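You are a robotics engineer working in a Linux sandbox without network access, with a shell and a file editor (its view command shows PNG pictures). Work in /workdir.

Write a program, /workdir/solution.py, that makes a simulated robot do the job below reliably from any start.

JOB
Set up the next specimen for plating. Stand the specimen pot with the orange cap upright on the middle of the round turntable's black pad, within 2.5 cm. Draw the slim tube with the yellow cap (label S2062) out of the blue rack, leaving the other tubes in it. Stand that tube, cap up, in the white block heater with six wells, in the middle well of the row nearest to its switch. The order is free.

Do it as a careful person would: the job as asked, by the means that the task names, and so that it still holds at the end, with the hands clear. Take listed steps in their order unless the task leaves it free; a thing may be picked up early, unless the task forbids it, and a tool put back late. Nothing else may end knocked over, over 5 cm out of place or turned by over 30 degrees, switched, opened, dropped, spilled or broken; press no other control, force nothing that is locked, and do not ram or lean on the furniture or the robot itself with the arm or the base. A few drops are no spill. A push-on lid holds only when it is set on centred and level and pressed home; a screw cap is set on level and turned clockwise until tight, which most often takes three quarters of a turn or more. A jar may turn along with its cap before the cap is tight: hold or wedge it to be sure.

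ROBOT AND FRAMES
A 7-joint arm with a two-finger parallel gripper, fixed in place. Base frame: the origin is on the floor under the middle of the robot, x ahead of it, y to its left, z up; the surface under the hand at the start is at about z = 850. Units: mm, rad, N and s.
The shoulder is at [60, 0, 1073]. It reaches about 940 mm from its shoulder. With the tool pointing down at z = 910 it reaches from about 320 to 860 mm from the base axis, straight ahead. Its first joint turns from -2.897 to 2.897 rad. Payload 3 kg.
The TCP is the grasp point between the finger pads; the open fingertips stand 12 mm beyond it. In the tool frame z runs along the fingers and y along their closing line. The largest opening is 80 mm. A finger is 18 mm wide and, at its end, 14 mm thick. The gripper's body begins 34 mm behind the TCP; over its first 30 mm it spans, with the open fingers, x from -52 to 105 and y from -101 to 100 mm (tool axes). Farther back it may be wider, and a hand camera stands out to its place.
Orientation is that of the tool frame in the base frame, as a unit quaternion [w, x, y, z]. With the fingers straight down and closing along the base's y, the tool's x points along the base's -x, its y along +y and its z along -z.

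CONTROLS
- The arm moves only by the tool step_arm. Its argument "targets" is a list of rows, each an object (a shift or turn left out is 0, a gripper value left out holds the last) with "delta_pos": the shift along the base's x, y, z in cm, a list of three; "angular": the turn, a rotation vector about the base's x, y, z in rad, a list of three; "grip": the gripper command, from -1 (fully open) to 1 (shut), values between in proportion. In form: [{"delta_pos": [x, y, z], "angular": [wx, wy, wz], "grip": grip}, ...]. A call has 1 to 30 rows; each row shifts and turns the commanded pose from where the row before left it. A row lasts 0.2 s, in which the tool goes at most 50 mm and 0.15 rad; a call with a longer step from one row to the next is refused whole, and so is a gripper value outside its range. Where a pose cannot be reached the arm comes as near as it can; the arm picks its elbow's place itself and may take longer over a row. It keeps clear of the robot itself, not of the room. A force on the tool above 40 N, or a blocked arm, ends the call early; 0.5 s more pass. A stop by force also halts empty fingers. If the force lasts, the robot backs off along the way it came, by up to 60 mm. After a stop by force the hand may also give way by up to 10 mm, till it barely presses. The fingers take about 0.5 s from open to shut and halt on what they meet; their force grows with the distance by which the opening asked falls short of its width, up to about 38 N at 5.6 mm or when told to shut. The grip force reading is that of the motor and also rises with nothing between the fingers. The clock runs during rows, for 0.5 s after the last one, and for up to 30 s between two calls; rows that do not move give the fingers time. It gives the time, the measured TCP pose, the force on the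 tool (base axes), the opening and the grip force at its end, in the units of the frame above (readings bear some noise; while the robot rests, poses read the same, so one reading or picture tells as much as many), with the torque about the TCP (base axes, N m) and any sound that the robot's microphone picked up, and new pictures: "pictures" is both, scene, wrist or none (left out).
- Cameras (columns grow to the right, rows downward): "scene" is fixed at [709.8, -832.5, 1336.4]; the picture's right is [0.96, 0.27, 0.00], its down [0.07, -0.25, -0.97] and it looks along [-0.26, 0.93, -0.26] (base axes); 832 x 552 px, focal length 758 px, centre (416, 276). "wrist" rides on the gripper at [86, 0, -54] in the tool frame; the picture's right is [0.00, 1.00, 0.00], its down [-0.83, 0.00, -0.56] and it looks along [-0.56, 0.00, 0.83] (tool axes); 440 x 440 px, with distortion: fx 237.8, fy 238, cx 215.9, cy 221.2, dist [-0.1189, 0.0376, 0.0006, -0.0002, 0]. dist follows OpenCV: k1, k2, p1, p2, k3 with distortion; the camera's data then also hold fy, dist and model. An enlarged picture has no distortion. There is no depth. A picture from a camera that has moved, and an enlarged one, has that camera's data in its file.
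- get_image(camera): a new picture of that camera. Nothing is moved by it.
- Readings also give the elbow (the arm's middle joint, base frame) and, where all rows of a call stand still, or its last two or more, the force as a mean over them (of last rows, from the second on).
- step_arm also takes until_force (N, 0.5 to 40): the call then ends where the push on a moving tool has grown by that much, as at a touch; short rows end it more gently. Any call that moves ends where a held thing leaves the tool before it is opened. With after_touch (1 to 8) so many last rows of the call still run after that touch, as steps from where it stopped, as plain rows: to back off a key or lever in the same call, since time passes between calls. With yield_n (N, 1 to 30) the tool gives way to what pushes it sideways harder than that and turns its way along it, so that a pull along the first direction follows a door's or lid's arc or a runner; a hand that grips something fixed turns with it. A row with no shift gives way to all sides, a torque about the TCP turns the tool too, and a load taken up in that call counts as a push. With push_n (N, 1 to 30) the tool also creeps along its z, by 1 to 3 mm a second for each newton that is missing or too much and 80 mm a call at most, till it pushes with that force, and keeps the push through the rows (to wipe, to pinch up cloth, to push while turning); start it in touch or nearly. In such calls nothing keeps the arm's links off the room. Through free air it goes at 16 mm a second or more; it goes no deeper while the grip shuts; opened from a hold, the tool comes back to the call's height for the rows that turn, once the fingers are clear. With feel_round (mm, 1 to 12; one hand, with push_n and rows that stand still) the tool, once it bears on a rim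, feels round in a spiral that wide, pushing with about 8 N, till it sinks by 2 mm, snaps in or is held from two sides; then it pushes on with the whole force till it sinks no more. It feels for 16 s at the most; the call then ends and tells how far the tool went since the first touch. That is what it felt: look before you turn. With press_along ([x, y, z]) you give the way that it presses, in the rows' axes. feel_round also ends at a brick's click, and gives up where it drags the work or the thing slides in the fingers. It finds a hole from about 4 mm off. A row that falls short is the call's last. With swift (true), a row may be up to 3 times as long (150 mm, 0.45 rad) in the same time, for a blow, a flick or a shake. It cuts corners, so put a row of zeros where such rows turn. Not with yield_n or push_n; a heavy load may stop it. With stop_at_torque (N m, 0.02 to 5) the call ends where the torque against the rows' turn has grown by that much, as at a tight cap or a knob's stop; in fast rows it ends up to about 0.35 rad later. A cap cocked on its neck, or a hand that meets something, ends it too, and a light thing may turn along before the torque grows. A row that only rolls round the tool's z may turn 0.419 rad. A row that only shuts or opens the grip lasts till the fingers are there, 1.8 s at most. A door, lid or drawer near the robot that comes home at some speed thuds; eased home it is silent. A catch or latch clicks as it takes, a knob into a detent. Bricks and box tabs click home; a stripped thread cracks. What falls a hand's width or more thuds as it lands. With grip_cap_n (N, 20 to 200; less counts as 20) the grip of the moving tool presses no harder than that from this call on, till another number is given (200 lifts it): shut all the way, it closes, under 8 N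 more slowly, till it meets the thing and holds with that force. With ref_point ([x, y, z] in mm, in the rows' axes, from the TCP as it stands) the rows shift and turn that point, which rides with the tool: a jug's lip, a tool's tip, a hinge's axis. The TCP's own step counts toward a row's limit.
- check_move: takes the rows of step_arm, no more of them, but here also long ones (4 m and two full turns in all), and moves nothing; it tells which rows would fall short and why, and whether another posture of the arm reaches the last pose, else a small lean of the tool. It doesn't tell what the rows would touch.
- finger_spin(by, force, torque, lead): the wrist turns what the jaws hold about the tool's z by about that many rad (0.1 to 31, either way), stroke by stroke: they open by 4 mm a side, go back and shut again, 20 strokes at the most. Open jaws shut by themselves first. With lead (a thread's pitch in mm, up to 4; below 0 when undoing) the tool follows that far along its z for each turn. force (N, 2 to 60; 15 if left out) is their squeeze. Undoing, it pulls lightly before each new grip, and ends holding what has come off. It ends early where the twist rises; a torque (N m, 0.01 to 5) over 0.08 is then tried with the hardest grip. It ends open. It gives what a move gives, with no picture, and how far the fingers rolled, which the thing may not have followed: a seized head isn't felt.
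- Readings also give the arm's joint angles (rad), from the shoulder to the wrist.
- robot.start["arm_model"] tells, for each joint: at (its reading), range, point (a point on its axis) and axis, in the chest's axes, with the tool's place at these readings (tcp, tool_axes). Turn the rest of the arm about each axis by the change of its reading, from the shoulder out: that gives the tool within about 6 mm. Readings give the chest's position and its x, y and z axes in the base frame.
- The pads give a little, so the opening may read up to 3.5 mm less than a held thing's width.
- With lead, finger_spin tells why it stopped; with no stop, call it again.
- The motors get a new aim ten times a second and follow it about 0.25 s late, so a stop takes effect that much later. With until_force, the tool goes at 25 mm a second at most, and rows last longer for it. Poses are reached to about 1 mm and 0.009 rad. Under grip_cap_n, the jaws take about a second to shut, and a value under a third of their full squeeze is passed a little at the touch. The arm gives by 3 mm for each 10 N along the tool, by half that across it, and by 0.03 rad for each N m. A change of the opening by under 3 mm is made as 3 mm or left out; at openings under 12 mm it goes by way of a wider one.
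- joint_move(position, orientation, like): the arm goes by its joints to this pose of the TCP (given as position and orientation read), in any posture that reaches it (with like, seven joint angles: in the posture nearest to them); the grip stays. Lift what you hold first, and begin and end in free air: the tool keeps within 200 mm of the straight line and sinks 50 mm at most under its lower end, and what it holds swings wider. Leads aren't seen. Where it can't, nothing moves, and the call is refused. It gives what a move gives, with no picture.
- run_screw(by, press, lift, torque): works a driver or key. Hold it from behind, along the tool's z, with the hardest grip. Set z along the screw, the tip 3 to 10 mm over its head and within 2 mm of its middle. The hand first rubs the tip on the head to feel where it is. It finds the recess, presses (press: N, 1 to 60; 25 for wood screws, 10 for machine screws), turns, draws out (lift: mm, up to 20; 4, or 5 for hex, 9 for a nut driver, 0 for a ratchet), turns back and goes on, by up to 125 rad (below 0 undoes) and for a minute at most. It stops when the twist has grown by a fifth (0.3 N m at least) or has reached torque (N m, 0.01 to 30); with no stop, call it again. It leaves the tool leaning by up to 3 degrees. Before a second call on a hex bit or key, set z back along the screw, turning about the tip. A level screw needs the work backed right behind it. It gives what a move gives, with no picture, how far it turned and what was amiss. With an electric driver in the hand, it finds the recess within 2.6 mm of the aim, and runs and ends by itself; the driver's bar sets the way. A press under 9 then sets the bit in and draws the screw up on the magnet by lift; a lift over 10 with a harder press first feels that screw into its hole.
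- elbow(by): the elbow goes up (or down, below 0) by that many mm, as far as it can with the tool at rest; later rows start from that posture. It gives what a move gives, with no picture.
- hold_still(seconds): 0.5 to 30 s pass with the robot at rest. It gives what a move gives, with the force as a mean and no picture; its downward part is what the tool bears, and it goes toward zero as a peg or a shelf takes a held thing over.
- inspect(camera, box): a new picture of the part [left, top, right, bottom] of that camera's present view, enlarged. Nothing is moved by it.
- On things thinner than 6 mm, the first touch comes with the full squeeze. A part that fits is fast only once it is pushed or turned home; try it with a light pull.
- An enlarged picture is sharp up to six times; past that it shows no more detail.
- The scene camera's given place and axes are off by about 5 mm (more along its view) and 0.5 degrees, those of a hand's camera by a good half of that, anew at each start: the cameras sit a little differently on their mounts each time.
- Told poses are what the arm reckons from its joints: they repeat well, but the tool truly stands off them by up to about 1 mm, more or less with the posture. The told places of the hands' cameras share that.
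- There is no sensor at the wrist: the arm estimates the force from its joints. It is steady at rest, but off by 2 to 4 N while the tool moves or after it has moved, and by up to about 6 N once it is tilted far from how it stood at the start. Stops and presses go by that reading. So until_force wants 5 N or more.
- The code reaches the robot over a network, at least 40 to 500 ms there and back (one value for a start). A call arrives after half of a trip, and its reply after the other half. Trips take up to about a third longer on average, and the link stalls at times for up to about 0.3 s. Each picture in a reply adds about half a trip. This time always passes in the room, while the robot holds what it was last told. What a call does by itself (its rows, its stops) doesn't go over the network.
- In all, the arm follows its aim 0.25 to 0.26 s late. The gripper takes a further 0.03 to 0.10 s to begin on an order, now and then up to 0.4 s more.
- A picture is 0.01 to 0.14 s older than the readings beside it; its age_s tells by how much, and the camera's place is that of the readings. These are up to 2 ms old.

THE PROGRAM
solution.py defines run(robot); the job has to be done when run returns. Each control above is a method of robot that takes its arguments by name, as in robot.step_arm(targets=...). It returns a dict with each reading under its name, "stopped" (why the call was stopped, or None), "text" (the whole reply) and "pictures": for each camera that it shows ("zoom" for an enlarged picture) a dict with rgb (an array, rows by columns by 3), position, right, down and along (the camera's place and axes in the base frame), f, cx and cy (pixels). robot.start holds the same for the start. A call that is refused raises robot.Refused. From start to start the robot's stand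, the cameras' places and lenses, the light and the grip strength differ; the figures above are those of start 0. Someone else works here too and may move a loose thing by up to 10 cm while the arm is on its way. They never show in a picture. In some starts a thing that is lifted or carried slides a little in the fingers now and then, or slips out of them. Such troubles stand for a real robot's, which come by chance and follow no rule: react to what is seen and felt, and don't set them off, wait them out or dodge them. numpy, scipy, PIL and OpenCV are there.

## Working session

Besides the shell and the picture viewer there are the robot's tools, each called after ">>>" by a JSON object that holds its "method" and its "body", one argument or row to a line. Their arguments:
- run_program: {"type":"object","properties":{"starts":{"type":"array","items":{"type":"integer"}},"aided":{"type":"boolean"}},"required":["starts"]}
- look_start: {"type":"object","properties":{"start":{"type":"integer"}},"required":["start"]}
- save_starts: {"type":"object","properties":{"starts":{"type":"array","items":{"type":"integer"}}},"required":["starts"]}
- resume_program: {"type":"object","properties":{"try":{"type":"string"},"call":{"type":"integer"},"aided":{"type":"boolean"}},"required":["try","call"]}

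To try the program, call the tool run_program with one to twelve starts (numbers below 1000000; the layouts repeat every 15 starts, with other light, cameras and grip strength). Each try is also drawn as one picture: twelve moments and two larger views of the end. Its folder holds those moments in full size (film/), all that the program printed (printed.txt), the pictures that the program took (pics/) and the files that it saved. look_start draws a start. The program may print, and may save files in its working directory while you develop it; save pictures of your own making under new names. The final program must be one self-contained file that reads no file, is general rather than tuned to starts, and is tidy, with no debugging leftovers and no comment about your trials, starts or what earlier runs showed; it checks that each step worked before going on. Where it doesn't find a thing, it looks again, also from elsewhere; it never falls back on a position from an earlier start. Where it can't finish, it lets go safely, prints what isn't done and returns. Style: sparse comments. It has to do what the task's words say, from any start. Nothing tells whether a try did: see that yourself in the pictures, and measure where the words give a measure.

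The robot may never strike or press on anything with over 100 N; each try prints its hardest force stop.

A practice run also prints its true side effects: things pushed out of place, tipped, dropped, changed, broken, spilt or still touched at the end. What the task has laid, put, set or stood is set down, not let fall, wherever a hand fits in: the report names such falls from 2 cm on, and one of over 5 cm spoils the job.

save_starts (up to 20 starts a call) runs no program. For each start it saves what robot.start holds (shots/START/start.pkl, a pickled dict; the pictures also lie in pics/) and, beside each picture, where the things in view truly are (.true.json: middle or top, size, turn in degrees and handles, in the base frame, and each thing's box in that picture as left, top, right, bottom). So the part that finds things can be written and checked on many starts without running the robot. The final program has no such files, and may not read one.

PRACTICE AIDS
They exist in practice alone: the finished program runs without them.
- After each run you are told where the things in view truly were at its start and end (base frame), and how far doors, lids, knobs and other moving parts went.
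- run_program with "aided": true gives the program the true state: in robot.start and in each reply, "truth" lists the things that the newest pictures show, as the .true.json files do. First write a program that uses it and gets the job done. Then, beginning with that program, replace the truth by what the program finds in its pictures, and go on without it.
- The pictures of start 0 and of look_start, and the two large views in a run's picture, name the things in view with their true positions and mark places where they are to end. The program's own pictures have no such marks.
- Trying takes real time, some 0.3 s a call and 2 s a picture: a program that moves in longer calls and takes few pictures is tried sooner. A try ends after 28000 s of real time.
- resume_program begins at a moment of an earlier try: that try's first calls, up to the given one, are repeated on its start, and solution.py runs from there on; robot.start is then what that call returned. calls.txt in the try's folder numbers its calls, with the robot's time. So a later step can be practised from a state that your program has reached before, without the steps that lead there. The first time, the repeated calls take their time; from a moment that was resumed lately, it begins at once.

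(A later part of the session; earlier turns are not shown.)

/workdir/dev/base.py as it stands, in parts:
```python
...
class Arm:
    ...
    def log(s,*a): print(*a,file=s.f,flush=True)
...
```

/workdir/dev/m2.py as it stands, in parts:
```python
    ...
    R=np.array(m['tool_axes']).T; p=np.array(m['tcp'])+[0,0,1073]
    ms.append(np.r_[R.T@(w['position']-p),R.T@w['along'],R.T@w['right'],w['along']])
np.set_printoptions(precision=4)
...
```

View /workdir/v/a.png

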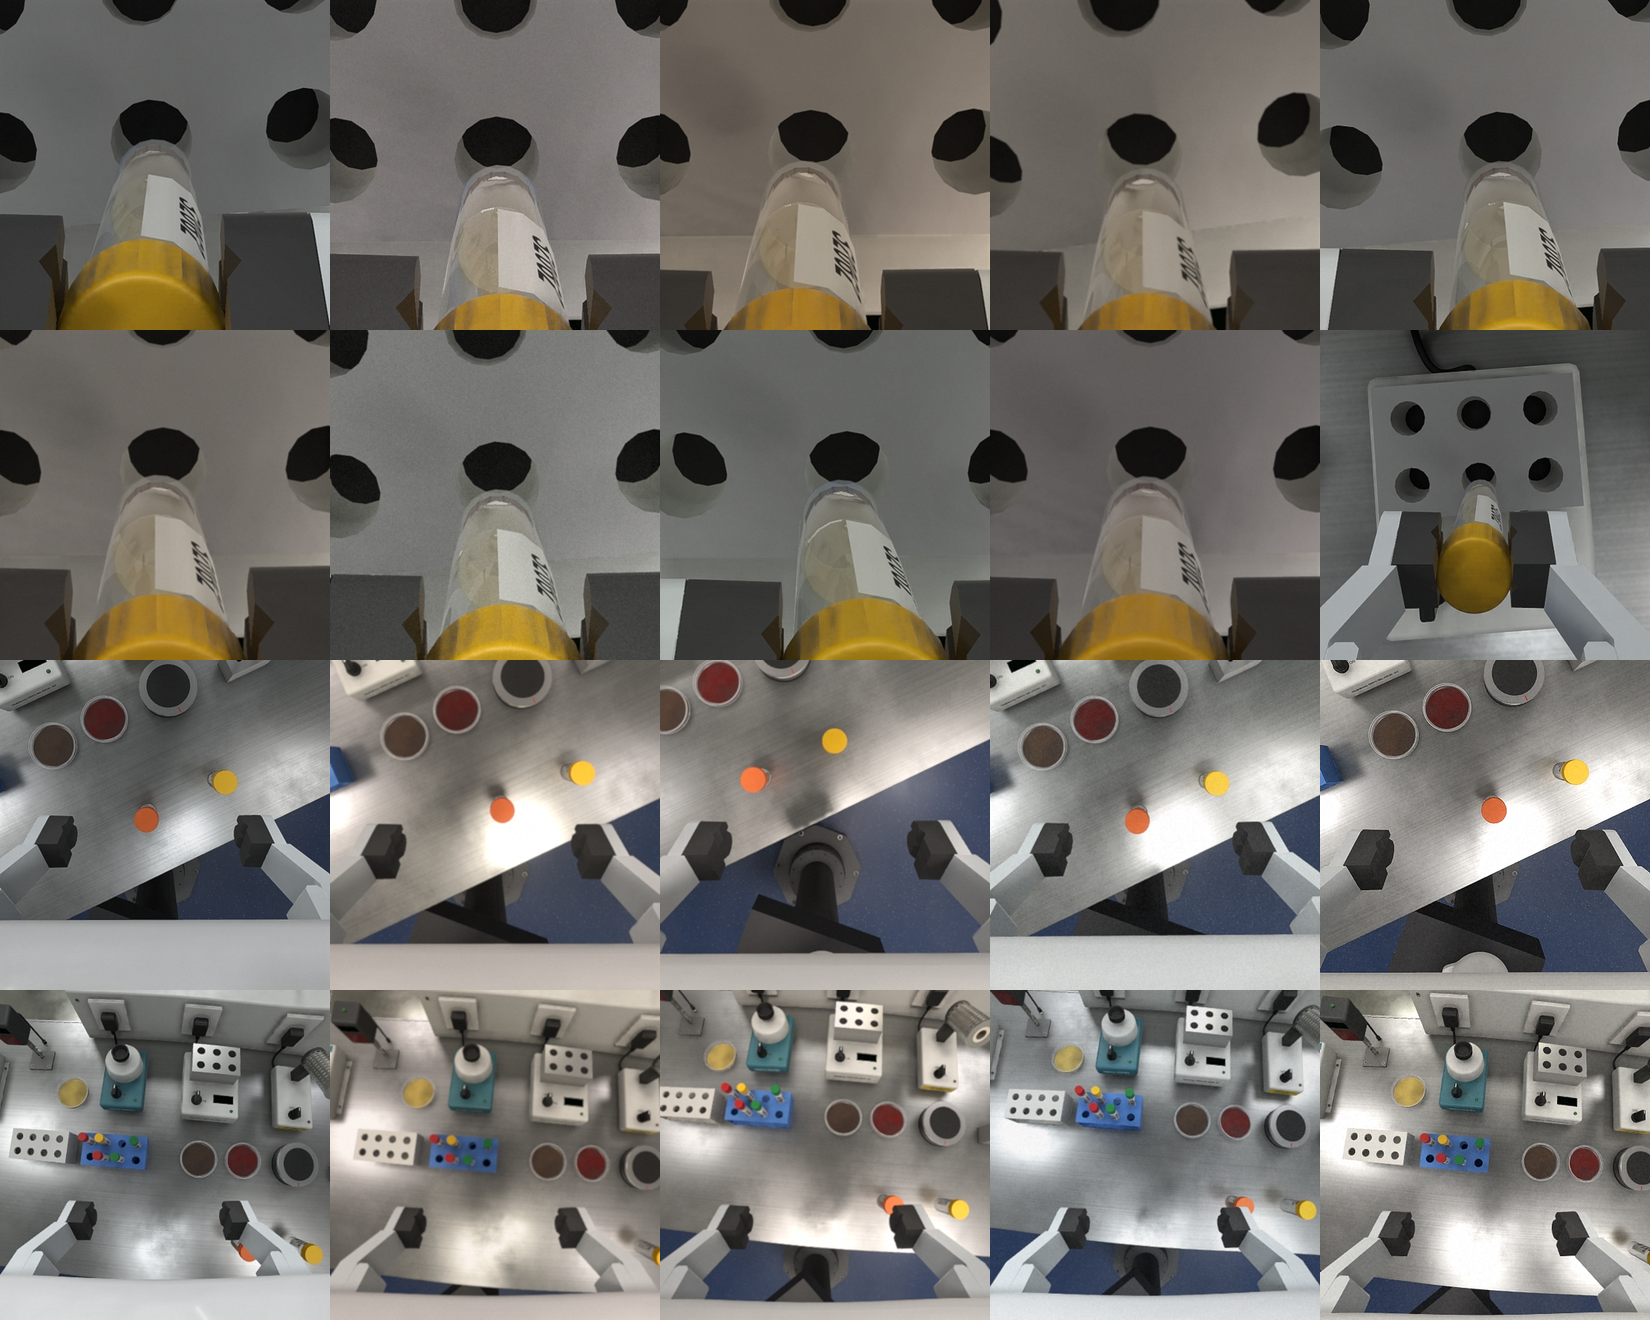

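```bash
cd /workdir; cat > dev/vision.py <<'EOF'
"""Stands the orange-capped pot on the turntable and the yellow-capped tube in the block heater."""
import itertools

import cv2
import numpy as np
from scipy.ndimage import map_coordinates, maximum_filter
from scipy.optimize import least_squares
from scipy.spatial.transform import Rotation

# Lengths in mm, angles in degrees.
UP = np.array([0.0, 0.0, 1.0])
BENCH = 850.0
POT_HEIGHT, POT_CAP_RADIUS, POT_CAP_HEIGHT, POT_WIDTH = 71.5, 21.0, 13.0, 35.0
PAD_HEIGHT, PAD_RADIUS = 32.0, 41.0
TUBE_LENGTH, TUBE_RADIUS, TUBE_CAP_RADIUS, TUBE_CAP_HEIGHT = 101.0, 8.0, 9.0, 14.0
RACK_HEIGHT, RACK_FLOOR = 50.0, 4.0
BLOCK_HEIGHT, WELL_RADIUS, WELL_DEPTH, WELL_PITCH = 92.0, 9.5, 42.0, 36.0
# Places on the heater: from the block's middle, away from the switch side and to the left.
WELLS = WELL_PITCH * np.array([[a, b] for a in (-0.5, 0.5) for b in (0, -1, 1)])
KNOB = np.array([-85.0, 36.0, -27.0])
FINGER_HALF_WIDTH, FINGER_TIP, FINGER_RUBBER = 9.0, 12.0, 9.0

HUES = {"orange": (8, 32), "yellow": (33, 62), "red": (-25, 8), "green": (90, 165), "blue": (195, 245)}


def heading(angle):
    return np.array([np.cos(np.radians(angle)), np.sin(np.radians(angle)), 0.0])


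def at_height(point, z):
    return np.array([point[0], point[1], z], float)


def flat_distance(a, b):
    return float(np.hypot(a[0] - b[0], a[1] - b[1]))


def spokes(count, first=0.0, last=360.0):
    return np.array([heading(a) for a in np.linspace(first, last, count, endpoint=False)])


# ---------------------------------------------------------------- pictures

class View:
    """A wrist picture with its camera model and the tool's pose when it was taken."""

    def __init__(self, picture, mount, shift):
        self.rgb = np.ascontiguousarray(picture["rgb"], np.uint8)
        self.grey = cv2.GaussianBlur(self.rgb.astype(np.float32).mean(2), (0, 0), 1.0)
        self.axes = np.column_stack([picture[k] for k in ("right", "down", "along")])
        self.lens = np.array([[picture["f"], 0, picture["cx"]],
                              [0, picture.get("fy", picture["f"]), picture["cy"]], [0, 0, 1.0]])
        self.dist = np.array(picture.get("dist", np.zeros(5)), float)
        self.tool = self.axes @ mount[0].T
        self.tcp = np.array(picture["position"]) - self.tool @ mount[1]
        self.eye = np.array(picture["position"]) + self.tool @ shift

    def project(self, points):
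        d = (np.asarray(points) - self.eye) @ self.axes
        x, y = (np.clip(d[..., i] / np.maximum(d[..., 2], 1.0), -2, 2) for i in (0, 1))
        k1, k2, p1, p2, k3 = self.dist
        r = x * x + y * y
        k = 1 + r * (k1 + r * (k2 + r * k3))
        bent = np.stack([x * k + 2 * p1 * x * y + p2 * (r + 2 * x * x),
                         y * k + p1 * (r + 2 * y * y) + 2 * p2 * x * y], -1)
        return bent * np.diag(self.lens)[:2] + self.lens[:2, 2]

    def rays(self, pixels):
        flat = cv2.undistortPoints(np.asarray(pixels, float).reshape(-1, 1, 2), self.lens, self.dist)[:, 0]
        return np.column_stack([flat, np.ones(len(flat))]) @ self.axes.T

    def slide(self, points, z):
        """Moves points along their lines of sight to height z."""
        d = np.asarray(points) - self.eye
        return self.eye + d * (z - self.eye[2]) / d[..., 2:]

    def inside(self, pixels, margin=2):
        return np.all((pixels >= margin) & (pixels <= np.array(self.grey.shape[::-1]) - 1 - margin), -1)

    def brightness(self, pixels):
        return map_coordinates(self.grey, [pixels[..., 1], pixels[..., 0]], order=1, mode="nearest")

    def colour(self, name):
        hue, saturation, value = cv2.split(cv2.cvtColor(
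            cv2.GaussianBlur(self.rgb, (0, 0), 0.7).astype(np.float32) / 255, cv2.COLOR_RGB2HSV))
        low, high = HUES[name]
        return ((hue - low) % 360 < high - low) & (saturation > 0.45) & (value > 0.18), value

    def top_view(self, z, step):
        """The picture laid on the level plane z: colours, where it is valid, and each cell's place."""
        span = np.arange(-1.4, 1.4, step / (self.eye[2] - z)) * (self.eye[2] - z)
        x, y = np.meshgrid(span + self.eye[0], span + self.eye[1])
        places = np.stack([x, y, np.full_like(x, z)], -1)
        pixels = self.project(places).astype(np.float32)
        sharpness = self.lens[0, 0] * step / (self.eye[2] - z)
        smooth = cv2.GaussianBlur(self.rgb, (0, 0), max(0.3, 0.4 * sharpness))
        rgb = cv2.remap(smooth, pixels, None, cv2.INTER_LINEAR, borderMode=cv2.BORDER_REPLICATE)
        return rgb.astype(np.float32), self.inside(pixels), places


def best_contrast(view, outline, guesses, gap):
    """The guess whose outline best parts dark from light."""
    def contrast(x):
        points, normals, seen = outline(x)
        dark, light = (view.brightness(view.project(points[seen] + s * normals[seen])) + 10 for s in (-gap, gap))
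        return np.sum(np.clip(np.log(light / dark), -0.7, 0.7)) / max(len(dark), 1)
    return np.array(max(guesses, key=contrast), float)


def fit_edges(view, outline, x, reaches, least=0.25):
    """Fits outline(x) -> (points, normals toward the light side, seen) to the picture's edges.

    Returns x and the share of the outline that lies on an edge."""
    share = 0.0
    for reach in reaches:
        points, normals, seen = outline(x)
        pixels = view.project(points)
        per_mm = view.project(points + normals) - pixels
        seen = seen & view.inside(pixels, 4)
        steps = np.linspace(-reach, reach, 61)
        lines = pixels[:, None] + steps[:, None] * per_mm[:, None]
        scale = np.linalg.norm(per_mm, axis=1)
        half = 1.5 * (per_mm / scale[:, None])[:, None]
        dark, light = view.brightness(lines - half), view.brightness(lines + half)
        best = np.argmax(light - dark, axis=1)
        row = np.arange(len(points))
        strong = seen & (np.log((light[row, best] + 10) / (dark[row, best] + 10)) > least)
        if strong.sum() < 3 * len(x):
            return x, 0.0
        edges = lines[row, best]

        def misses(y):
            return (((view.project(outline(y)[0]) - edges) * per_mm).sum(1) / scale ** 2)[strong]

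        tolerance = max(0.25, 0.6 / np.median(scale))
        x = least_squares(misses, x, loss="cauchy", f_scale=tolerance).x
        share = np.sum(np.abs(misses(x)) < 2 * tolerance) / seen.sum()
    return x, share


def dark_discs(grey, radius, ring):
    """Per cell, how much darker a disc is than the darkest quarter of a ring around it (in cells)."""
    size = int(ring[1]) + 1
    x, y = np.meshgrid(*[np.arange(-size, size + 1)] * 2)
    r = np.hypot(x, y)

    def mean(mask):
        return cv2.filter2D(grey, -1, (mask / mask.sum()).astype(np.float32))

    band = (r >= ring[0]) & (r <= ring[1])
    around = np.min([mean(band & side) for side in (x > abs(y), -x > abs(y), y > abs(x), -y > abs(x))], 0)
    return (around - mean(r <= radius)) / (around + 10)


# ---------------------------------------------------------------- things

def camera_shift(view, opening):
    """Where the camera truly sits against its told place, from the edges of the black finger pads."""
    outer = opening / 2 + FINGER_RUBBER
    edge = [([FINGER_HALF_WIDTH, s * outer, z], [0, s, 0]) for s in (-1, 1) for z in np.linspace(-3, 10, 14)]
    edge += [([FINGER_HALF_WIDTH, s * (outer - y), FINGER_TIP], [0, 0, 1])
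             for s in (-1, 1) for y in np.linspace(1, FINGER_RUBBER - 3, 14)]
    points, normals = np.array(edge, float).transpose(1, 0, 2)

    def outline(x):
        return view.tcp + (points - x) @ view.tool.T, normals @ view.tool.T, np.ones(len(points), bool)

    x = best_contrast(view, outline, itertools.product(np.arange(-7.5, 8, 1.5), repeat=3), 1.3)
    x, share = fit_edges(view, outline, x, (1.8, 1.0, 0.8))
    return x if share > 0.75 else None


def cap_blobs(view, colour, least=12):
    """Outlines of the bright patches of a colour."""
    mask, value = view.colour(colour)
    count, labels, stats, _ = cv2.connectedComponentsWithStats(mask.astype(np.uint8))
    for i in range(1, count):
        if stats[i, cv2.CC_STAT_AREA] >= least:
            patch = labels == i
            bright = (patch & (value > 0.55 * np.percentile(value[patch], 85))).astype(np.uint8)
            bright = cv2.morphologyEx(bright, cv2.MORPH_OPEN, np.ones((3, 3), np.uint8))
            for contour in cv2.findContours(bright, cv2.RETR_EXTERNAL, cv2.CHAIN_APPROX_NONE)[0]:
                if len(contour) >= 12:
                    yield contour[:, 0].astype(float)


def fit_cap(view, contour, radius, height, z, trust):
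    """Fits an upright cap to an outline; z is its top's expected height, good to about trust.

    Returns the middle of its top and the share of its rim that the outline follows."""
    contour = contour[view.inside(contour)]
    rays = view.rays(contour[::max(1, len(contour) // 150)]) if len(contour) >= 12 else None
    if rays is None or np.any(rays[:, 2] > -0.1):
        return None, 0.0
    slopes = rays[:, :2] / -rays[:, 2:]
    pixel = (view.eye[2] - z) / view.lens[0, 0]

    def offsets(x):
        top = view.eye[:2] + slopes * (view.eye[2] - x[2]) - x[:2]
        down = np.clip(-(top * slopes).sum(1) / ((slopes ** 2).sum(1) + 1e-9), 0, height)
        return top + slopes * down[:, None]

    def misses(x):
        return np.append(np.linalg.norm(offsets(x), axis=1) + pixel / 2 - radius, (x[2] - z) / trust)

    tolerance = max(0.025 * radius, 0.7 * pixel)
    middle = view.eye[:2] + slopes.mean(0) * (view.eye[2] - z + height / 2)
    x = np.append(middle, z)
    for scale in (4 * tolerance, tolerance):
        x = least_squares(misses, x, loss="cauchy", f_scale=scale).x
    close = np.abs(misses(x)[:-1]) < 2 * tolerance
    sectors = np.arctan2(*offsets(x)[close].T) // (np.pi / 6)
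    return x, min(close.mean(), len(set(sectors)) / 12)


def caps(view, colour, radius, height, z, trust=0.01, least=0.7):
    fits = [fit_cap(view, c, radius, height, z, trust) for c in cap_blobs(view, colour)]
    return [x for x, share in sorted(fits, key=lambda f: -f[1]) if share >= least]


def pot_caps(view, z=BENCH + POT_HEIGHT, trust=0.01, least=0.7):
    return caps(view, "orange", POT_CAP_RADIUS, POT_CAP_HEIGHT, z, trust, least)


def tube_caps(view, colour="yellow", z=BENCH + RACK_FLOOR + TUBE_LENGTH, trust=0.01, least=0.7):
    return caps(view, colour, TUBE_CAP_RADIUS, TUBE_CAP_HEIGHT, z, trust, least)


def in_blue_rack(view, cap):
    ring = at_height(cap, BENCH + RACK_HEIGHT) + np.vstack([14 * spokes(24), 20 * spokes(24)])
    pixels = view.project(ring)
    column, row = np.round(pixels[view.inside(pixels)]).astype(int).T
    return view.colour("blue")[0][row, column].sum() >= 0.2 * len(ring)


def find_pad(view):
    """Roughly, a colourless dark disc of the pad's size inside a light rim."""
    step = 3.0
    rgb, valid, places = view.top_view(BENCH + PAD_HEIGHT, step)
    score = dark_discs(rgb.mean(2), (PAD_RADIUS - 3) / step, ((PAD_RADIUS + 3) / step, (PAD_RADIUS + 11) / step))
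    for row, column in sorted(np.argwhere((score > 0.3) & valid & (score == maximum_filter(score, 15))),
                              key=lambda cell: -score[tuple(cell)]):
        inner = rgb[max(row - 8, 0):row + 9, max(column - 8, 0):column + 9].reshape(-1, 3)
        tint = np.median(inner, 0)
        if np.ptp(tint) < 0.2 * tint.max() + 3:
            pad = fit_pad(view, places[row, column], 0.7)
            if pad is not None:
                return pad
    return None


def fit_pad(view, guess, least):
    rim = spokes(90)

    def outline(x):
        points = at_height(x, guess[2]) + PAD_RADIUS * rim
        return points, rim, np.ones(len(rim), bool)

    x, share = fit_edges(view, outline, guess[:2], (8.0, 4.0), 0.2)
    in_view = view.inside(view.project(outline(x)[0]), 4).mean()
    return at_height(x, guess[2]) if share * in_view >= least else None


def on_block(block, places):
    """Base-frame points of places on the heater; block is x, y, top z and the way from the switch to it."""
    places = np.asarray(places)
    return block[:3] + places[..., :1] * heading(block[3]) + places[..., 1:2] * heading(block[3] + 90)


def find_block(view):
    """Roughly, two rows of just three dark wells, with the switch on one side of them."""
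    step, z = 2.0, BENCH + BLOCK_HEIGHT
    rgb, valid, places = view.top_view(z, step)
    holes = dark_discs(rgb.mean(2), 8 / step, (12 / step, 17 / step)) * valid
    holes = cv2.GaussianBlur(maximum_filter(holes, 3), (0, 0), 1.0)
    beyond = WELL_PITCH * np.array([[a, b] for a in (-0.5, 0.5) for b in (-2, 2)])

    def shifted(angle, spots):
        cells = np.round(on_block(np.array([0, 0, 0, angle]), spots) / step).astype(int)
        return np.array([np.roll(holes, (-dy, -dx), (0, 1)) for dx, dy, _ in cells])

    found = []
    for angle in range(0, 180, 3):
        wells = np.sort(shifted(angle, WELLS), 0)
        score = (wells[1] + wells.mean(0)) / 2 - np.maximum(shifted(angle, beyond).max(0), 0)
        cell = np.unravel_index(score.argmax(), score.shape)
        found.append((score[cell], angle, places[cell]))
    for score, angle, middle in sorted(found, key=lambda f: -f[0])[:10]:
        ways = [np.append(middle, angle + half) for half in (0, 180)]
        knobs = [knob_contrast(view, way) for way in ways]
        if score > 0.15 and max(knobs) > max(0.35, min(knobs) + 0.15):
            return ways[int(np.argmax(knobs))]
    return None


def knob_contrast(view, block):
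    centres = on_block(block, KNOB[:2] + np.array(list(itertools.product((-8, -4, 0, 4, 8), repeat=2))))
    centres = centres[:, None] + KNOB[2] * UP
    knob = view.project(centres + np.vstack([3 * spokes(6), 7 * spokes(12)]))
    housing = view.project(centres + 20 * spokes(16) - 12 * UP)
    light = np.percentile(view.brightness(housing), 25, axis=1)
    contrast = (light - np.median(view.brightness(knob), 1)) / (light + 10)
    return float(np.max(contrast * view.inside(knob).all(1)))


def fit_block(view, guess, skip_target=False):
    """Fits the wells by the outlines of their black floors, which the rims partly hide."""
    rim = spokes(36)
    wells = WELLS[1:] if skip_target else WELLS
    normals = np.tile(rim, (2 * len(wells), 1))

    def outline(x):
        middles = np.repeat(on_block(x, wells), len(rim), 0)
        tops = middles + WELL_RADIUS * normals[:len(middles)]
        floors = tops - WELL_DEPTH * UP
        seen = [np.linalg.norm((view.slide(p, z) - middles)[:, :2], axis=1) < WELL_RADIUS - 0.3
                for p, z in ((tops, x[2] - WELL_DEPTH), (floors, x[2]))]
        return np.vstack([tops, floors]), normals, np.concatenate(seen)

    near = np.arange(-6, 7, 2.0)
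    guesses = (guess + [dx, dy, 0, turn] for dx in near for dy in near for turn in (-3, 0, 3))
    x, share = fit_edges(view, outline, best_contrast(view, outline, guesses, 2.0), (3.0, 1.5, 0.8), 0.4)
    return x if share > 0.6 and abs(x[2] - guess[2]) < 12 else None


def fit_tip(view, guess):
    """The middle of the held tube's foot, from its edge against the black floor of a well."""
    ahead = np.degrees(np.arctan2(*(view.eye - guess)[1::-1]))
    rim = spokes(41, ahead - 45, ahead + 47)

    def outline(x):
        return at_height(x, guess[2]) + TUBE_RADIUS * rim, -rim, np.ones(len(rim), bool)

    near = np.arange(-4, 4.1, 0.5)
    x = best_contrast(view, outline, (guess[:2] + d for d in itertools.product(near, near)), 0.8)
    x, share = fit_edges(view, outline, x, (1.2, 0.8), 0.3)
    return at_height(x, guess[2]) if share > 0.6 else None
EOF
cat > dev/common.py <<'EOF'
import sys,pickle,glob,os,time; sys.path.insert(0,'/workdir/dev')
import vision as V
from vision import *
np.set_printoptions(suppress=True, precision=2, linewidth=170)
t=np.radians(34.25)
MOUNT=(np.column_stack([[0,1,0],[-np.cos(t),0,-np.sin(t)],[-np.sin(t),0,np.cos(t)]]),np.array([86.3,0,-54.7]))
def load(run,name,shift=np.zeros(3)):
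    d=pickle.load(open(f'{run}/{name}.pkl','rb')); v=View(d['pic'],MOUNT,shift); v.state=d['state']; v.truth=d.get('truth'); return v
def exact(run):
    tr=pickle.load(open(f'{run}/s0.pkl','rb'))['truth']
    pot=np.array([t for t in tr if t['name']=='specimen pot'][0]['centre'])[:2]
    k=np.round((pot-[413.7,130.8])/35.355)*35.355
    return dict(pot=np.r_[k+[413.7,130.8],921.5],pad=np.r_[k+[657.7,176.8],882],tube=np.r_[k+[328.8,524.0],955],well=np.r_[k+[629.3,487.9],942])
EOF
cat > dev/t1.py <<'EOF'
from common import *
for rub in (8,9,10):
  V.FINGER_RUBBER=rub; print(rub); D=[]
  for s in [0,3,4,5,6,7,8,9,10,11,12,13]:
    run=f'runs/005_start{s}'
    out=[]
    for n in ['f80','f0','t1z']:
        if os.path.exists(f'{run}/{n}.pkl'):
            v=load(run,n); out.append(camera_shift(v,v.state['opening']))
    if rub==9: print(s,out)
    if len(out)==3 and all(o is not None for o in out): D.append(out)
  print(np.mean(D,0))
EOF
time python3 dev/t1.py
```

```text
8
[[-1.18 -0.4   4.38]
 [-2.02 -0.47  5.12]
 [-3.34 -0.37  6.23]]
9
0 [array([-2.87, -1.52,  4.88]), array([ 4.39, -1.74, -0.85]), array([-3.25, -1.58,  5.5 ])]
3 [array([ 2.23,  2.63, -3.35]), array([ 9.4 ,  2.76, -9.32]), array([ 2.1 ,  2.5 , -2.82])]
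4 [array([ 1.19, -0.77,  3.12]), array([ 8.48, -0.95, -2.78]), array([ 0.57, -0.86,  3.63])]
5 [array([1.06, 2.89, 5.02]), array([ 8.43,  3.19, -0.75]), array([0.24, 2.88, 5.74])]
6 [array([1.34, 0.96, 2.49]), array([ 8.47,  0.84, -3.22]), array([1.01, 0.8 , 2.79])]
7 [array([ 2.15, -3.27,  1.77]), array([ 8.8 , -3.62, -3.8 ]), array([ 0.89, -3.31,  2.7 ])]
8 [array([-4.65,  0.54,  5.83]), array([2.03, 0.56, 0.46]), array([-5.33,  0.49,  6.5 ])]
9 [None, None]
10 [array([ 3.  , -0.96, -0.14]), array([10.55, -1.14, -5.94]), array([ 2.79, -1.05,  0.53])]
11 [array([-0.09, -4.31,  3.48]), array([ 6.64, -4.67, -1.87]), array([-0.77, -4.26,  4.21])]
12 [array([-2.97,  1.12,  5.47]), array([ 3.91,  1.16, -0.01]), array([-3.18,  1.05,  5.85])]
13 [array([-2.49, -0.78,  8.5 ]), array([ 4.42, -1.08,  3.15]), array([-4.58, -1.3 , 10.13])]
[[-0.19 -0.32  3.37]
 [ 6.86 -0.42 -2.27]
 [-0.87 -0.42  4.07]]
10
[[ 1.24 -0.02  2.23]
 [11.6  -0.57 -6.15]
 [ 2.28 -0.14  1.49]]
real	0m31.207s
user	0m28.666s
sys	0m0.158s
```

```bash
cd /workdir; ls; ls dev runs; cat dev/vision.py
```

```text
dev
pics
runs
shots
solution.py
start0
v
dev:
base.py
common.py
e1.py
e2.py
e3.py
e4.py
m1.py
m2.py
mont.py
t1.py
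vision.py

runs:
002_start2
003_start1
003_start2
004_start1
005_start0
005_start10
005_start11
005_start12
005_start13
005_start3
005_start4
005_start5
005_start6
005_start7
005_start8
005_start9
006_start1
006_start4
006_start6
"""Stands the orange-capped pot on the turntable and the yellow-capped tube in the block heater."""
import itertools

import cv2
import numpy as np
from scipy.ndimage import map_coordinates, maximum_filter
from scipy.optimize import least_squares
from scipy.spatial.transform import Rotation

# Lengths in mm, angles in degrees.
UP = np.array([0.0, 0.0, 1.0])
BENCH = 850.0
POT_HEIGHT, POT_CAP_RADIUS, POT_CAP_HEIGHT, POT_WIDTH = 71.5, 21.0, 13.0, 35.0
PAD_HEIGHT, PAD_RADIUS = 32.0, 41.0
TUBE_LENGTH, TUBE_RADIUS, TUBE_CAP_RADIUS, TUBE_CAP_HEIGHT = 101.0, 8.0, 9.0, 14.0
RACK_HEIGHT, RACK_FLOOR = 50.0, 4.0
BLOCK_HEIGHT, WELL_RADIUS, WELL_DEPTH, WELL_PITCH = 92.0, 9.5, 42.0, 36.0
# Places on the heater: from the block's middle, away from the switch side and to the left.
WELLS = WELL_PITCH * np.array([[a, b] for a in (-0.5, 0.5) for b in (0, -1, 1)])
KNOB = np.array([-85.0, 36.0, -27.0])
FINGER_HALF_WIDTH, FINGER_TIP, FINGER_RUBBER = 9.0, 12.0, 9.0

HUES = {"orange": (8, 32), "yellow": (33, 62), "red": (-25, 8), "green": (90, 165), "blue": (195, 245)}


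def heading(angle):
    return np.array([np.cos(np.radians(angle)), np.sin(np.radians(angle)), 0.0])


def at_height(point, z):
    return np.array([point[0], point[1], z], float)


def flat_distance(a, b):
    return float(np.hypot(a[0] - b[0], a[1] - b[1]))


def spokes(count, first=0.0, last=360.0):
    return np.array([heading(a) for a in np.linspace(first, last, count, endpoint=False)])


# ---------------------------------------------------------------- pictures

class View:
    """A wrist picture with its camera model and the tool's pose when it was taken."""

    def __init__(self, picture, mount, shift):
        self.rgb = np.ascontiguousarray(picture["rgb"], np.uint8)
        self.grey = cv2.GaussianBlur(self.rgb.astype(np.float32).mean(2), (0, 0), 1.0)
        self.axes = np.column_stack([picture[k] for k in ("right", "down", "along")])
        self.lens = np.array([[picture["f"], 0, picture["cx"]],
                              [0, picture.get("fy", picture["f"]), picture["cy"]], [0, 0, 1.0]])
        self.dist = np.array(picture.get("dist", np.zeros(5)), float)
        self.tool = self.axes @ mount[0].T
        self.tcp = np.array(picture["position"]) - self.tool @ mount[1]
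        self.eye = np.array(picture["position"]) + self.tool @ shift

    def project(self, points):
        d = (np.asarray(points) - self.eye) @ self.axes
        x, y = (np.clip(d[..., i] / np.maximum(d[..., 2], 1.0), -2, 2) for i in (0, 1))
        k1, k2, p1, p2, k3 = self.dist
        r = x * x + y * y
        bent = np.stack([x * k + 2 * p1 * x * y + p2 * (r + 2 * x * x),
                         y * k + p1 * (r + 2 * y * y) + 2 * p2 * x * y], -1)
        return bent * np.diag(self.lens)[:2] + self.lens[:2, 2]

    def rays(self, pixels):
        flat = cv2.undistortPoints(np.asarray(pixels, float).reshape(-1, 1, 2), self.lens, self.dist)[:, 0]
        return np.column_stack([flat, np.ones(len(flat))]) @ self.axes.T

    def slide(self, points, z):
        """Moves points along their lines of sight to height z."""
        d = np.asarray(points) - self.eye
        return self.eye + d * (z - self.eye[2]) / d[..., 2:]

    def inside(self, pixels, margin=2):
        return np.all((pixels >= margin) & (pixels <= np.array(self.grey.shape[::-1]) - 1 - margin), -1)

    def brightness(self, pixels):
        return map_coordinates(self.grey, [pixels[..., 1], pixels[..., 0]], order=1, mode="nearest")

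    def colour(self, name):
        hue, saturation, value = cv2.split(cv2.cvtColor(
            cv2.GaussianBlur(self.rgb, (0, 0), 0.7).astype(np.float32) / 255, cv2.COLOR_RGB2HSV))
        low, high = HUES[name]
        return ((hue - low) % 360 < high - low) & (saturation > 0.45) & (value > 0.18), value

    def top_view(self, z, step):
        """The picture laid on the level plane z: colours, where it is valid, and each cell's place."""
        span = np.arange(-1.4, 1.4, step / (self.eye[2] - z)) * (self.eye[2] - z)
        x, y = np.meshgrid(span + self.eye[0], span + self.eye[1])
        places = np.stack([x, y, np.full_like(x, z)], -1)
        pixels = self.project(places).astype(np.float32)
        sharpness = self.lens[0, 0] * step / (self.eye[2] - z)
        smooth = cv2.GaussianBlur(self.rgb, (0, 0), max(0.3, 0.4 * sharpness))
        rgb = cv2.remap(smooth, pixels, None, cv2.INTER_LINEAR, borderMode=cv2.BORDER_REPLICATE)
        return rgb.astype(np.float32), self.inside(pixels), places


def best_contrast(view, outline, guesses, gap):
    """The guess whose outline best parts dark from light."""
    def contrast(x):
        points, normals, seen = outline(x)
        dark, light = (view.brightness(view.project(points[seen] + s * normals[seen])) + 10 for s in (-gap, gap))
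        return np.sum(np.clip(np.log(light / dark), -0.7, 0.7)) / max(len(dark), 1)
    return np.array(max(guesses, key=contrast), float)


def fit_edges(view, outline, x, reaches, least=0.25):
    """Fits outline(x) -> (points, normals toward the light side, seen) to the picture's edges.

    Returns x and the share of the outline that lies on an edge."""
    share = 0.0
    for reach in reaches:
        points, normals, seen = outline(x)
        pixels = view.project(points)
        per_mm = view.project(points + normals) - pixels
        seen = seen & view.inside(pixels, 4)
        steps = np.linspace(-reach, reach, 61)
        lines = pixels[:, None] + steps[:, None] * per_mm[:, None]
        scale = np.linalg.norm(per_mm, axis=1)
        half = 1.5 * (per_mm / scale[:, None])[:, None]
        dark, light = view.brightness(lines - half), view.brightness(lines + half)
        best = np.argmax(light - dark, axis=1)
        row = np.arange(len(points))
        strong = seen & (np.log((light[row, best] + 10) / (dark[row, best] + 10)) > least)
        if strong.sum() < 3 * len(x):
            return x, 0.0
        edges = lines[row, best]

        def misses(y):
            return (((view.project(outline(y)[0]) - edges) * per_mm).sum(1) / scale ** 2)[strong]

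        tolerance = max(0.25, 0.6 / np.median(scale))
        x = least_squares(misses, x, loss="cauchy", f_scale=tolerance).x
        share = np.sum(np.abs(misses(x)) < 2 * tolerance) / seen.sum()
    return x, share


def dark_discs(grey, radius, ring):
    """Per cell, how much darker a disc is than the darkest quarter of a ring around it (in cells)."""
    size = int(ring[1]) + 1
    x, y = np.meshgrid(*[np.arange(-size, size + 1)] * 2)
    r = np.hypot(x, y)

    def mean(mask):
        return cv2.filter2D(grey, -1, (mask / mask.sum()).astype(np.float32))

    band = (r >= ring[0]) & (r <= ring[1])
    around = np.min([mean(band & side) for side in (x > abs(y), -x > abs(y), y > abs(x), -y > abs(x))], 0)
    return (around - mean(r <= radius)) / (around + 10)


# ---------------------------------------------------------------- things

def camera_shift(view, opening):
    """Where the camera truly sits against its told place, from the edges of the black finger pads."""
    outer = opening / 2 + FINGER_RUBBER
    edge = [([FINGER_HALF_WIDTH, s * outer, z], [0, s, 0]) for s in (-1, 1) for z in np.linspace(-3, 10, 14)]
    edge += [([FINGER_HALF_WIDTH, s * (outer - y), FINGER_TIP], [0, 0, 1])
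             for s in (-1, 1) for y in np.linspace(1, FINGER_RUBBER - 3, 14)]
    points, normals = np.array(edge, float).transpose(1, 0, 2)

    def outline(x):
        return view.tcp + (points - x) @ view.tool.T, normals @ view.tool.T, np.ones(len(points), bool)

    x = best_contrast(view, outline, itertools.product(np.arange(-7.5, 8, 1.5), repeat=3), 1.3)
    x, share = fit_edges(view, outline, x, (1.8, 1.0, 0.8))
    return x if share > 0.75 else None


def cap_blobs(view, colour, least=12):
    """Outlines of the bright patches of a colour."""
    mask, value = view.colour(colour)
    count, labels, stats, _ = cv2.connectedComponentsWithStats(mask.astype(np.uint8))
    for i in range(1, count):
        if stats[i, cv2.CC_STAT_AREA] >= least:
            patch = labels == i
            bright = (patch & (value > 0.55 * np.percentile(value[patch], 85))).astype(np.uint8)
            bright = cv2.morphologyEx(bright, cv2.MORPH_OPEN, np.ones((3, 3), np.uint8))
            for contour in cv2.findContours(bright, cv2.RETR_EXTERNAL, cv2.CHAIN_APPROX_NONE)[0]:
                if len(contour) >= 12:
                    yield contour[:, 0].astype(float)


def fit_cap(view, contour, radius, height, z, trust):
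    """Fits an upright cap to an outline; z is its top's expected height, good to about trust.

    Returns the middle of its top and the share of its rim that the outline follows."""
    contour = contour[view.inside(contour)]
    rays = view.rays(contour[::max(1, len(contour) // 150)]) if len(contour) >= 12 else None
    if rays is None or np.any(rays[:, 2] > -0.1):
        return None, 0.0
    slopes = rays[:, :2] / -rays[:, 2:]
    pixel = (view.eye[2] - z) / view.lens[0, 0]

    def offsets(x):
        top = view.eye[:2] + slopes * (view.eye[2] - x[2]) - x[:2]
        down = np.clip(-(top * slopes).sum(1) / ((slopes ** 2).sum(1) + 1e-9), 0, height)
        return top + slopes * down[:, None]

    def misses(x):
        return np.append(np.linalg.norm(offsets(x), axis=1) + pixel / 2 - radius, (x[2] - z) / trust)

    tolerance = max(0.025 * radius, 0.7 * pixel)
    middle = view.eye[:2] + slopes.mean(0) * (view.eye[2] - z + height / 2)
    x = np.append(middle, z)
    for scale in (4 * tolerance, tolerance):
        x = least_squares(misses, x, loss="cauchy", f_scale=scale).x
    close = np.abs(misses(x)[:-1]) < 2 * tolerance
    sectors = np.arctan2(*offsets(x)[close].T) // (np.pi / 6)
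    return x, min(close.mean(), len(set(sectors)) / 12)


def caps(view, colour, radius, height, z, trust=0.01, least=0.7):
    fits = [fit_cap(view, c, radius, height, z, trust) for c in cap_blobs(view, colour)]
    return [x for x, share in sorted(fits, key=lambda f: -f[1]) if share >= least]


def pot_caps(view, z=BENCH + POT_HEIGHT, trust=0.01, least=0.7):
    return caps(view, "orange", POT_CAP_RADIUS, POT_CAP_HEIGHT, z, trust, least)


def tube_caps(view, colour="yellow", z=BENCH + RACK_FLOOR + TUBE_LENGTH, trust=0.01, least=0.7):
    return caps(view, colour, TUBE_CAP_RADIUS, TUBE_CAP_HEIGHT, z, trust, least)


def in_blue_rack(view, cap):
    ring = at_height(cap, BENCH + RACK_HEIGHT) + np.vstack([14 * spokes(24), 20 * spokes(24)])
    pixels = view.project(ring)
    column, row = np.round(pixels[view.inside(pixels)]).astype(int).T
    return view.colour("blue")[0][row, column].sum() >= 0.2 * len(ring)


def find_pad(view):
    """Roughly, a colourless dark disc of the pad's size inside a light rim."""
    step = 3.0
    rgb, valid, places = view.top_view(BENCH + PAD_HEIGHT, step)
    score = dark_discs(rgb.mean(2), (PAD_RADIUS - 3) / step, ((PAD_RADIUS + 3) / step, (PAD_RADIUS + 11) / step))
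    for row, column in sorted(np.argwhere((score > 0.3) & valid & (score == maximum_filter(score, 15))),
                              key=lambda cell: -score[tuple(cell)]):
        inner = rgb[max(row - 8, 0):row + 9, max(column - 8, 0):column + 9].reshape(-1, 3)
        tint = np.median(inner, 0)
        if np.ptp(tint) < 0.2 * tint.max() + 3:
            pad = fit_pad(view, places[row, column], 0.7)
            if pad is not None:
                return pad
    return None


def fit_pad(view, guess, least):
    rim = spokes(90)

    def outline(x):
        points = at_height(x, guess[2]) + PAD_RADIUS * rim
        return points, rim, np.ones(len(rim), bool)

    x, share = fit_edges(view, outline, guess[:2], (8.0, 4.0), 0.2)
    in_view = view.inside(view.project(outline(x)[0]), 4).mean()
    return at_height(x, guess[2]) if share * in_view >= least else None


def on_block(block, places):
    """Base-frame points of places on the heater; block is x, y, top z and the way from the switch to it."""
    places = np.asarray(places)
    return block[:3] + places[..., :1] * heading(block[3]) + places[..., 1:2] * heading(block[3] + 90)


def find_block(view):
    """Roughly, two rows of just three dark wells, with the switch on one side of them."""
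    step, z = 2.0, BENCH + BLOCK_HEIGHT
    rgb, valid, places = view.top_view(z, step)
    holes = dark_discs(rgb.mean(2), 8 / step, (12 / step, 17 / step)) * valid
    holes = cv2.GaussianBlur(maximum_filter(holes, 3), (0, 0), 1.0)
    beyond = WELL_PITCH * np.array([[a, b] for a in (-0.5, 0.5) for b in (-2, 2)])

    def shifted(angle, spots):
        cells = np.round(on_block(np.array([0, 0, 0, angle]), spots) / step).astype(int)
        return np.array([np.roll(holes, (-dy, -dx), (0, 1)) for dx, dy, _ in cells])

    found = []
    for angle in range(0, 180, 3):
        wells = np.sort(shifted(angle, WELLS), 0)
        score = (wells[1] + wells.mean(0)) / 2 - np.maximum(shifted(angle, beyond).max(0), 0)
        cell = np.unravel_index(score.argmax(), score.shape)
        found.append((score[cell], angle, places[cell]))
    for score, angle, middle in sorted(found, key=lambda f: -f[0])[:10]:
        ways = [np.append(middle, angle + half) for half in (0, 180)]
        knobs = [knob_contrast(view, way) for way in ways]
        if score > 0.15 and max(knobs) > max(0.35, min(knobs) + 0.15):
            return ways[int(np.argmax(knobs))]
    return None


def knob_contrast(view, block):
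    centres = on_block(block, KNOB[:2] + np.array(list(itertools.product((-8, -4, 0, 4, 8), repeat=2))))
    centres = centres[:, None] + KNOB[2] * UP
    knob = view.project(centres + np.vstack([3 * spokes(6), 7 * spokes(12)]))
    housing = view.project(centres + 20 * spokes(16) - 12 * UP)
    light = np.percentile(view.brightness(housing), 25, axis=1)
    contrast = (light - np.median(view.brightness(knob), 1)) / (light + 10)
    return float(np.max(contrast * view.inside(knob).all(1)))


def fit_block(view, guess, skip_target=False):
    """Fits the wells by the outlines of their black floors, which the rims partly hide."""
    rim = spokes(36)
    wells = WELLS[1:] if skip_target else WELLS
    normals = np.tile(rim, (2 * len(wells), 1))

    def outline(x):
        middles = np.repeat(on_block(x, wells), len(rim), 0)
        tops = middles + WELL_RADIUS * normals[:len(middles)]
        floors = tops - WELL_DEPTH * UP
        seen = [np.linalg.norm((view.slide(p, z) - middles)[:, :2], axis=1) < WELL_RADIUS - 0.3
                for p, z in ((tops, x[2] - WELL_DEPTH), (floors, x[2]))]
        return np.vstack([tops, floors]), normals, np.concatenate(seen)

    near = np.arange(-6, 7, 2.0)
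    guesses = (guess + [dx, dy, 0, turn] for dx in near for dy in near for turn in (-3, 0, 3))
    x, share = fit_edges(view, outline, best_contrast(view, outline, guesses, 2.0), (3.0, 1.5, 0.8), 0.4)
    return x if share > 0.6 and abs(x[2] - guess[2]) < 12 else None


def fit_tip(view, guess):
    """The middle of the held tube's foot, from its edge against the black floor of a well."""
    ahead = np.degrees(np.arctan2(*(view.eye - guess)[1::-1]))
    rim = spokes(41, ahead - 45, ahead + 47)

    def outline(x):
        return at_height(x, guess[2]) + TUBE_RADIUS * rim, -rim, np.ones(len(rim), bool)

    near = np.arange(-4, 4.1, 0.5)
    x = best_contrast(view, outline, (guess[:2] + d for d in itertools.product(near, near)), 0.8)
    x, share = fit_edges(view, outline, x, (1.2, 0.8), 0.3)
    return at_height(x, guess[2]) if share > 0.6 else None
```

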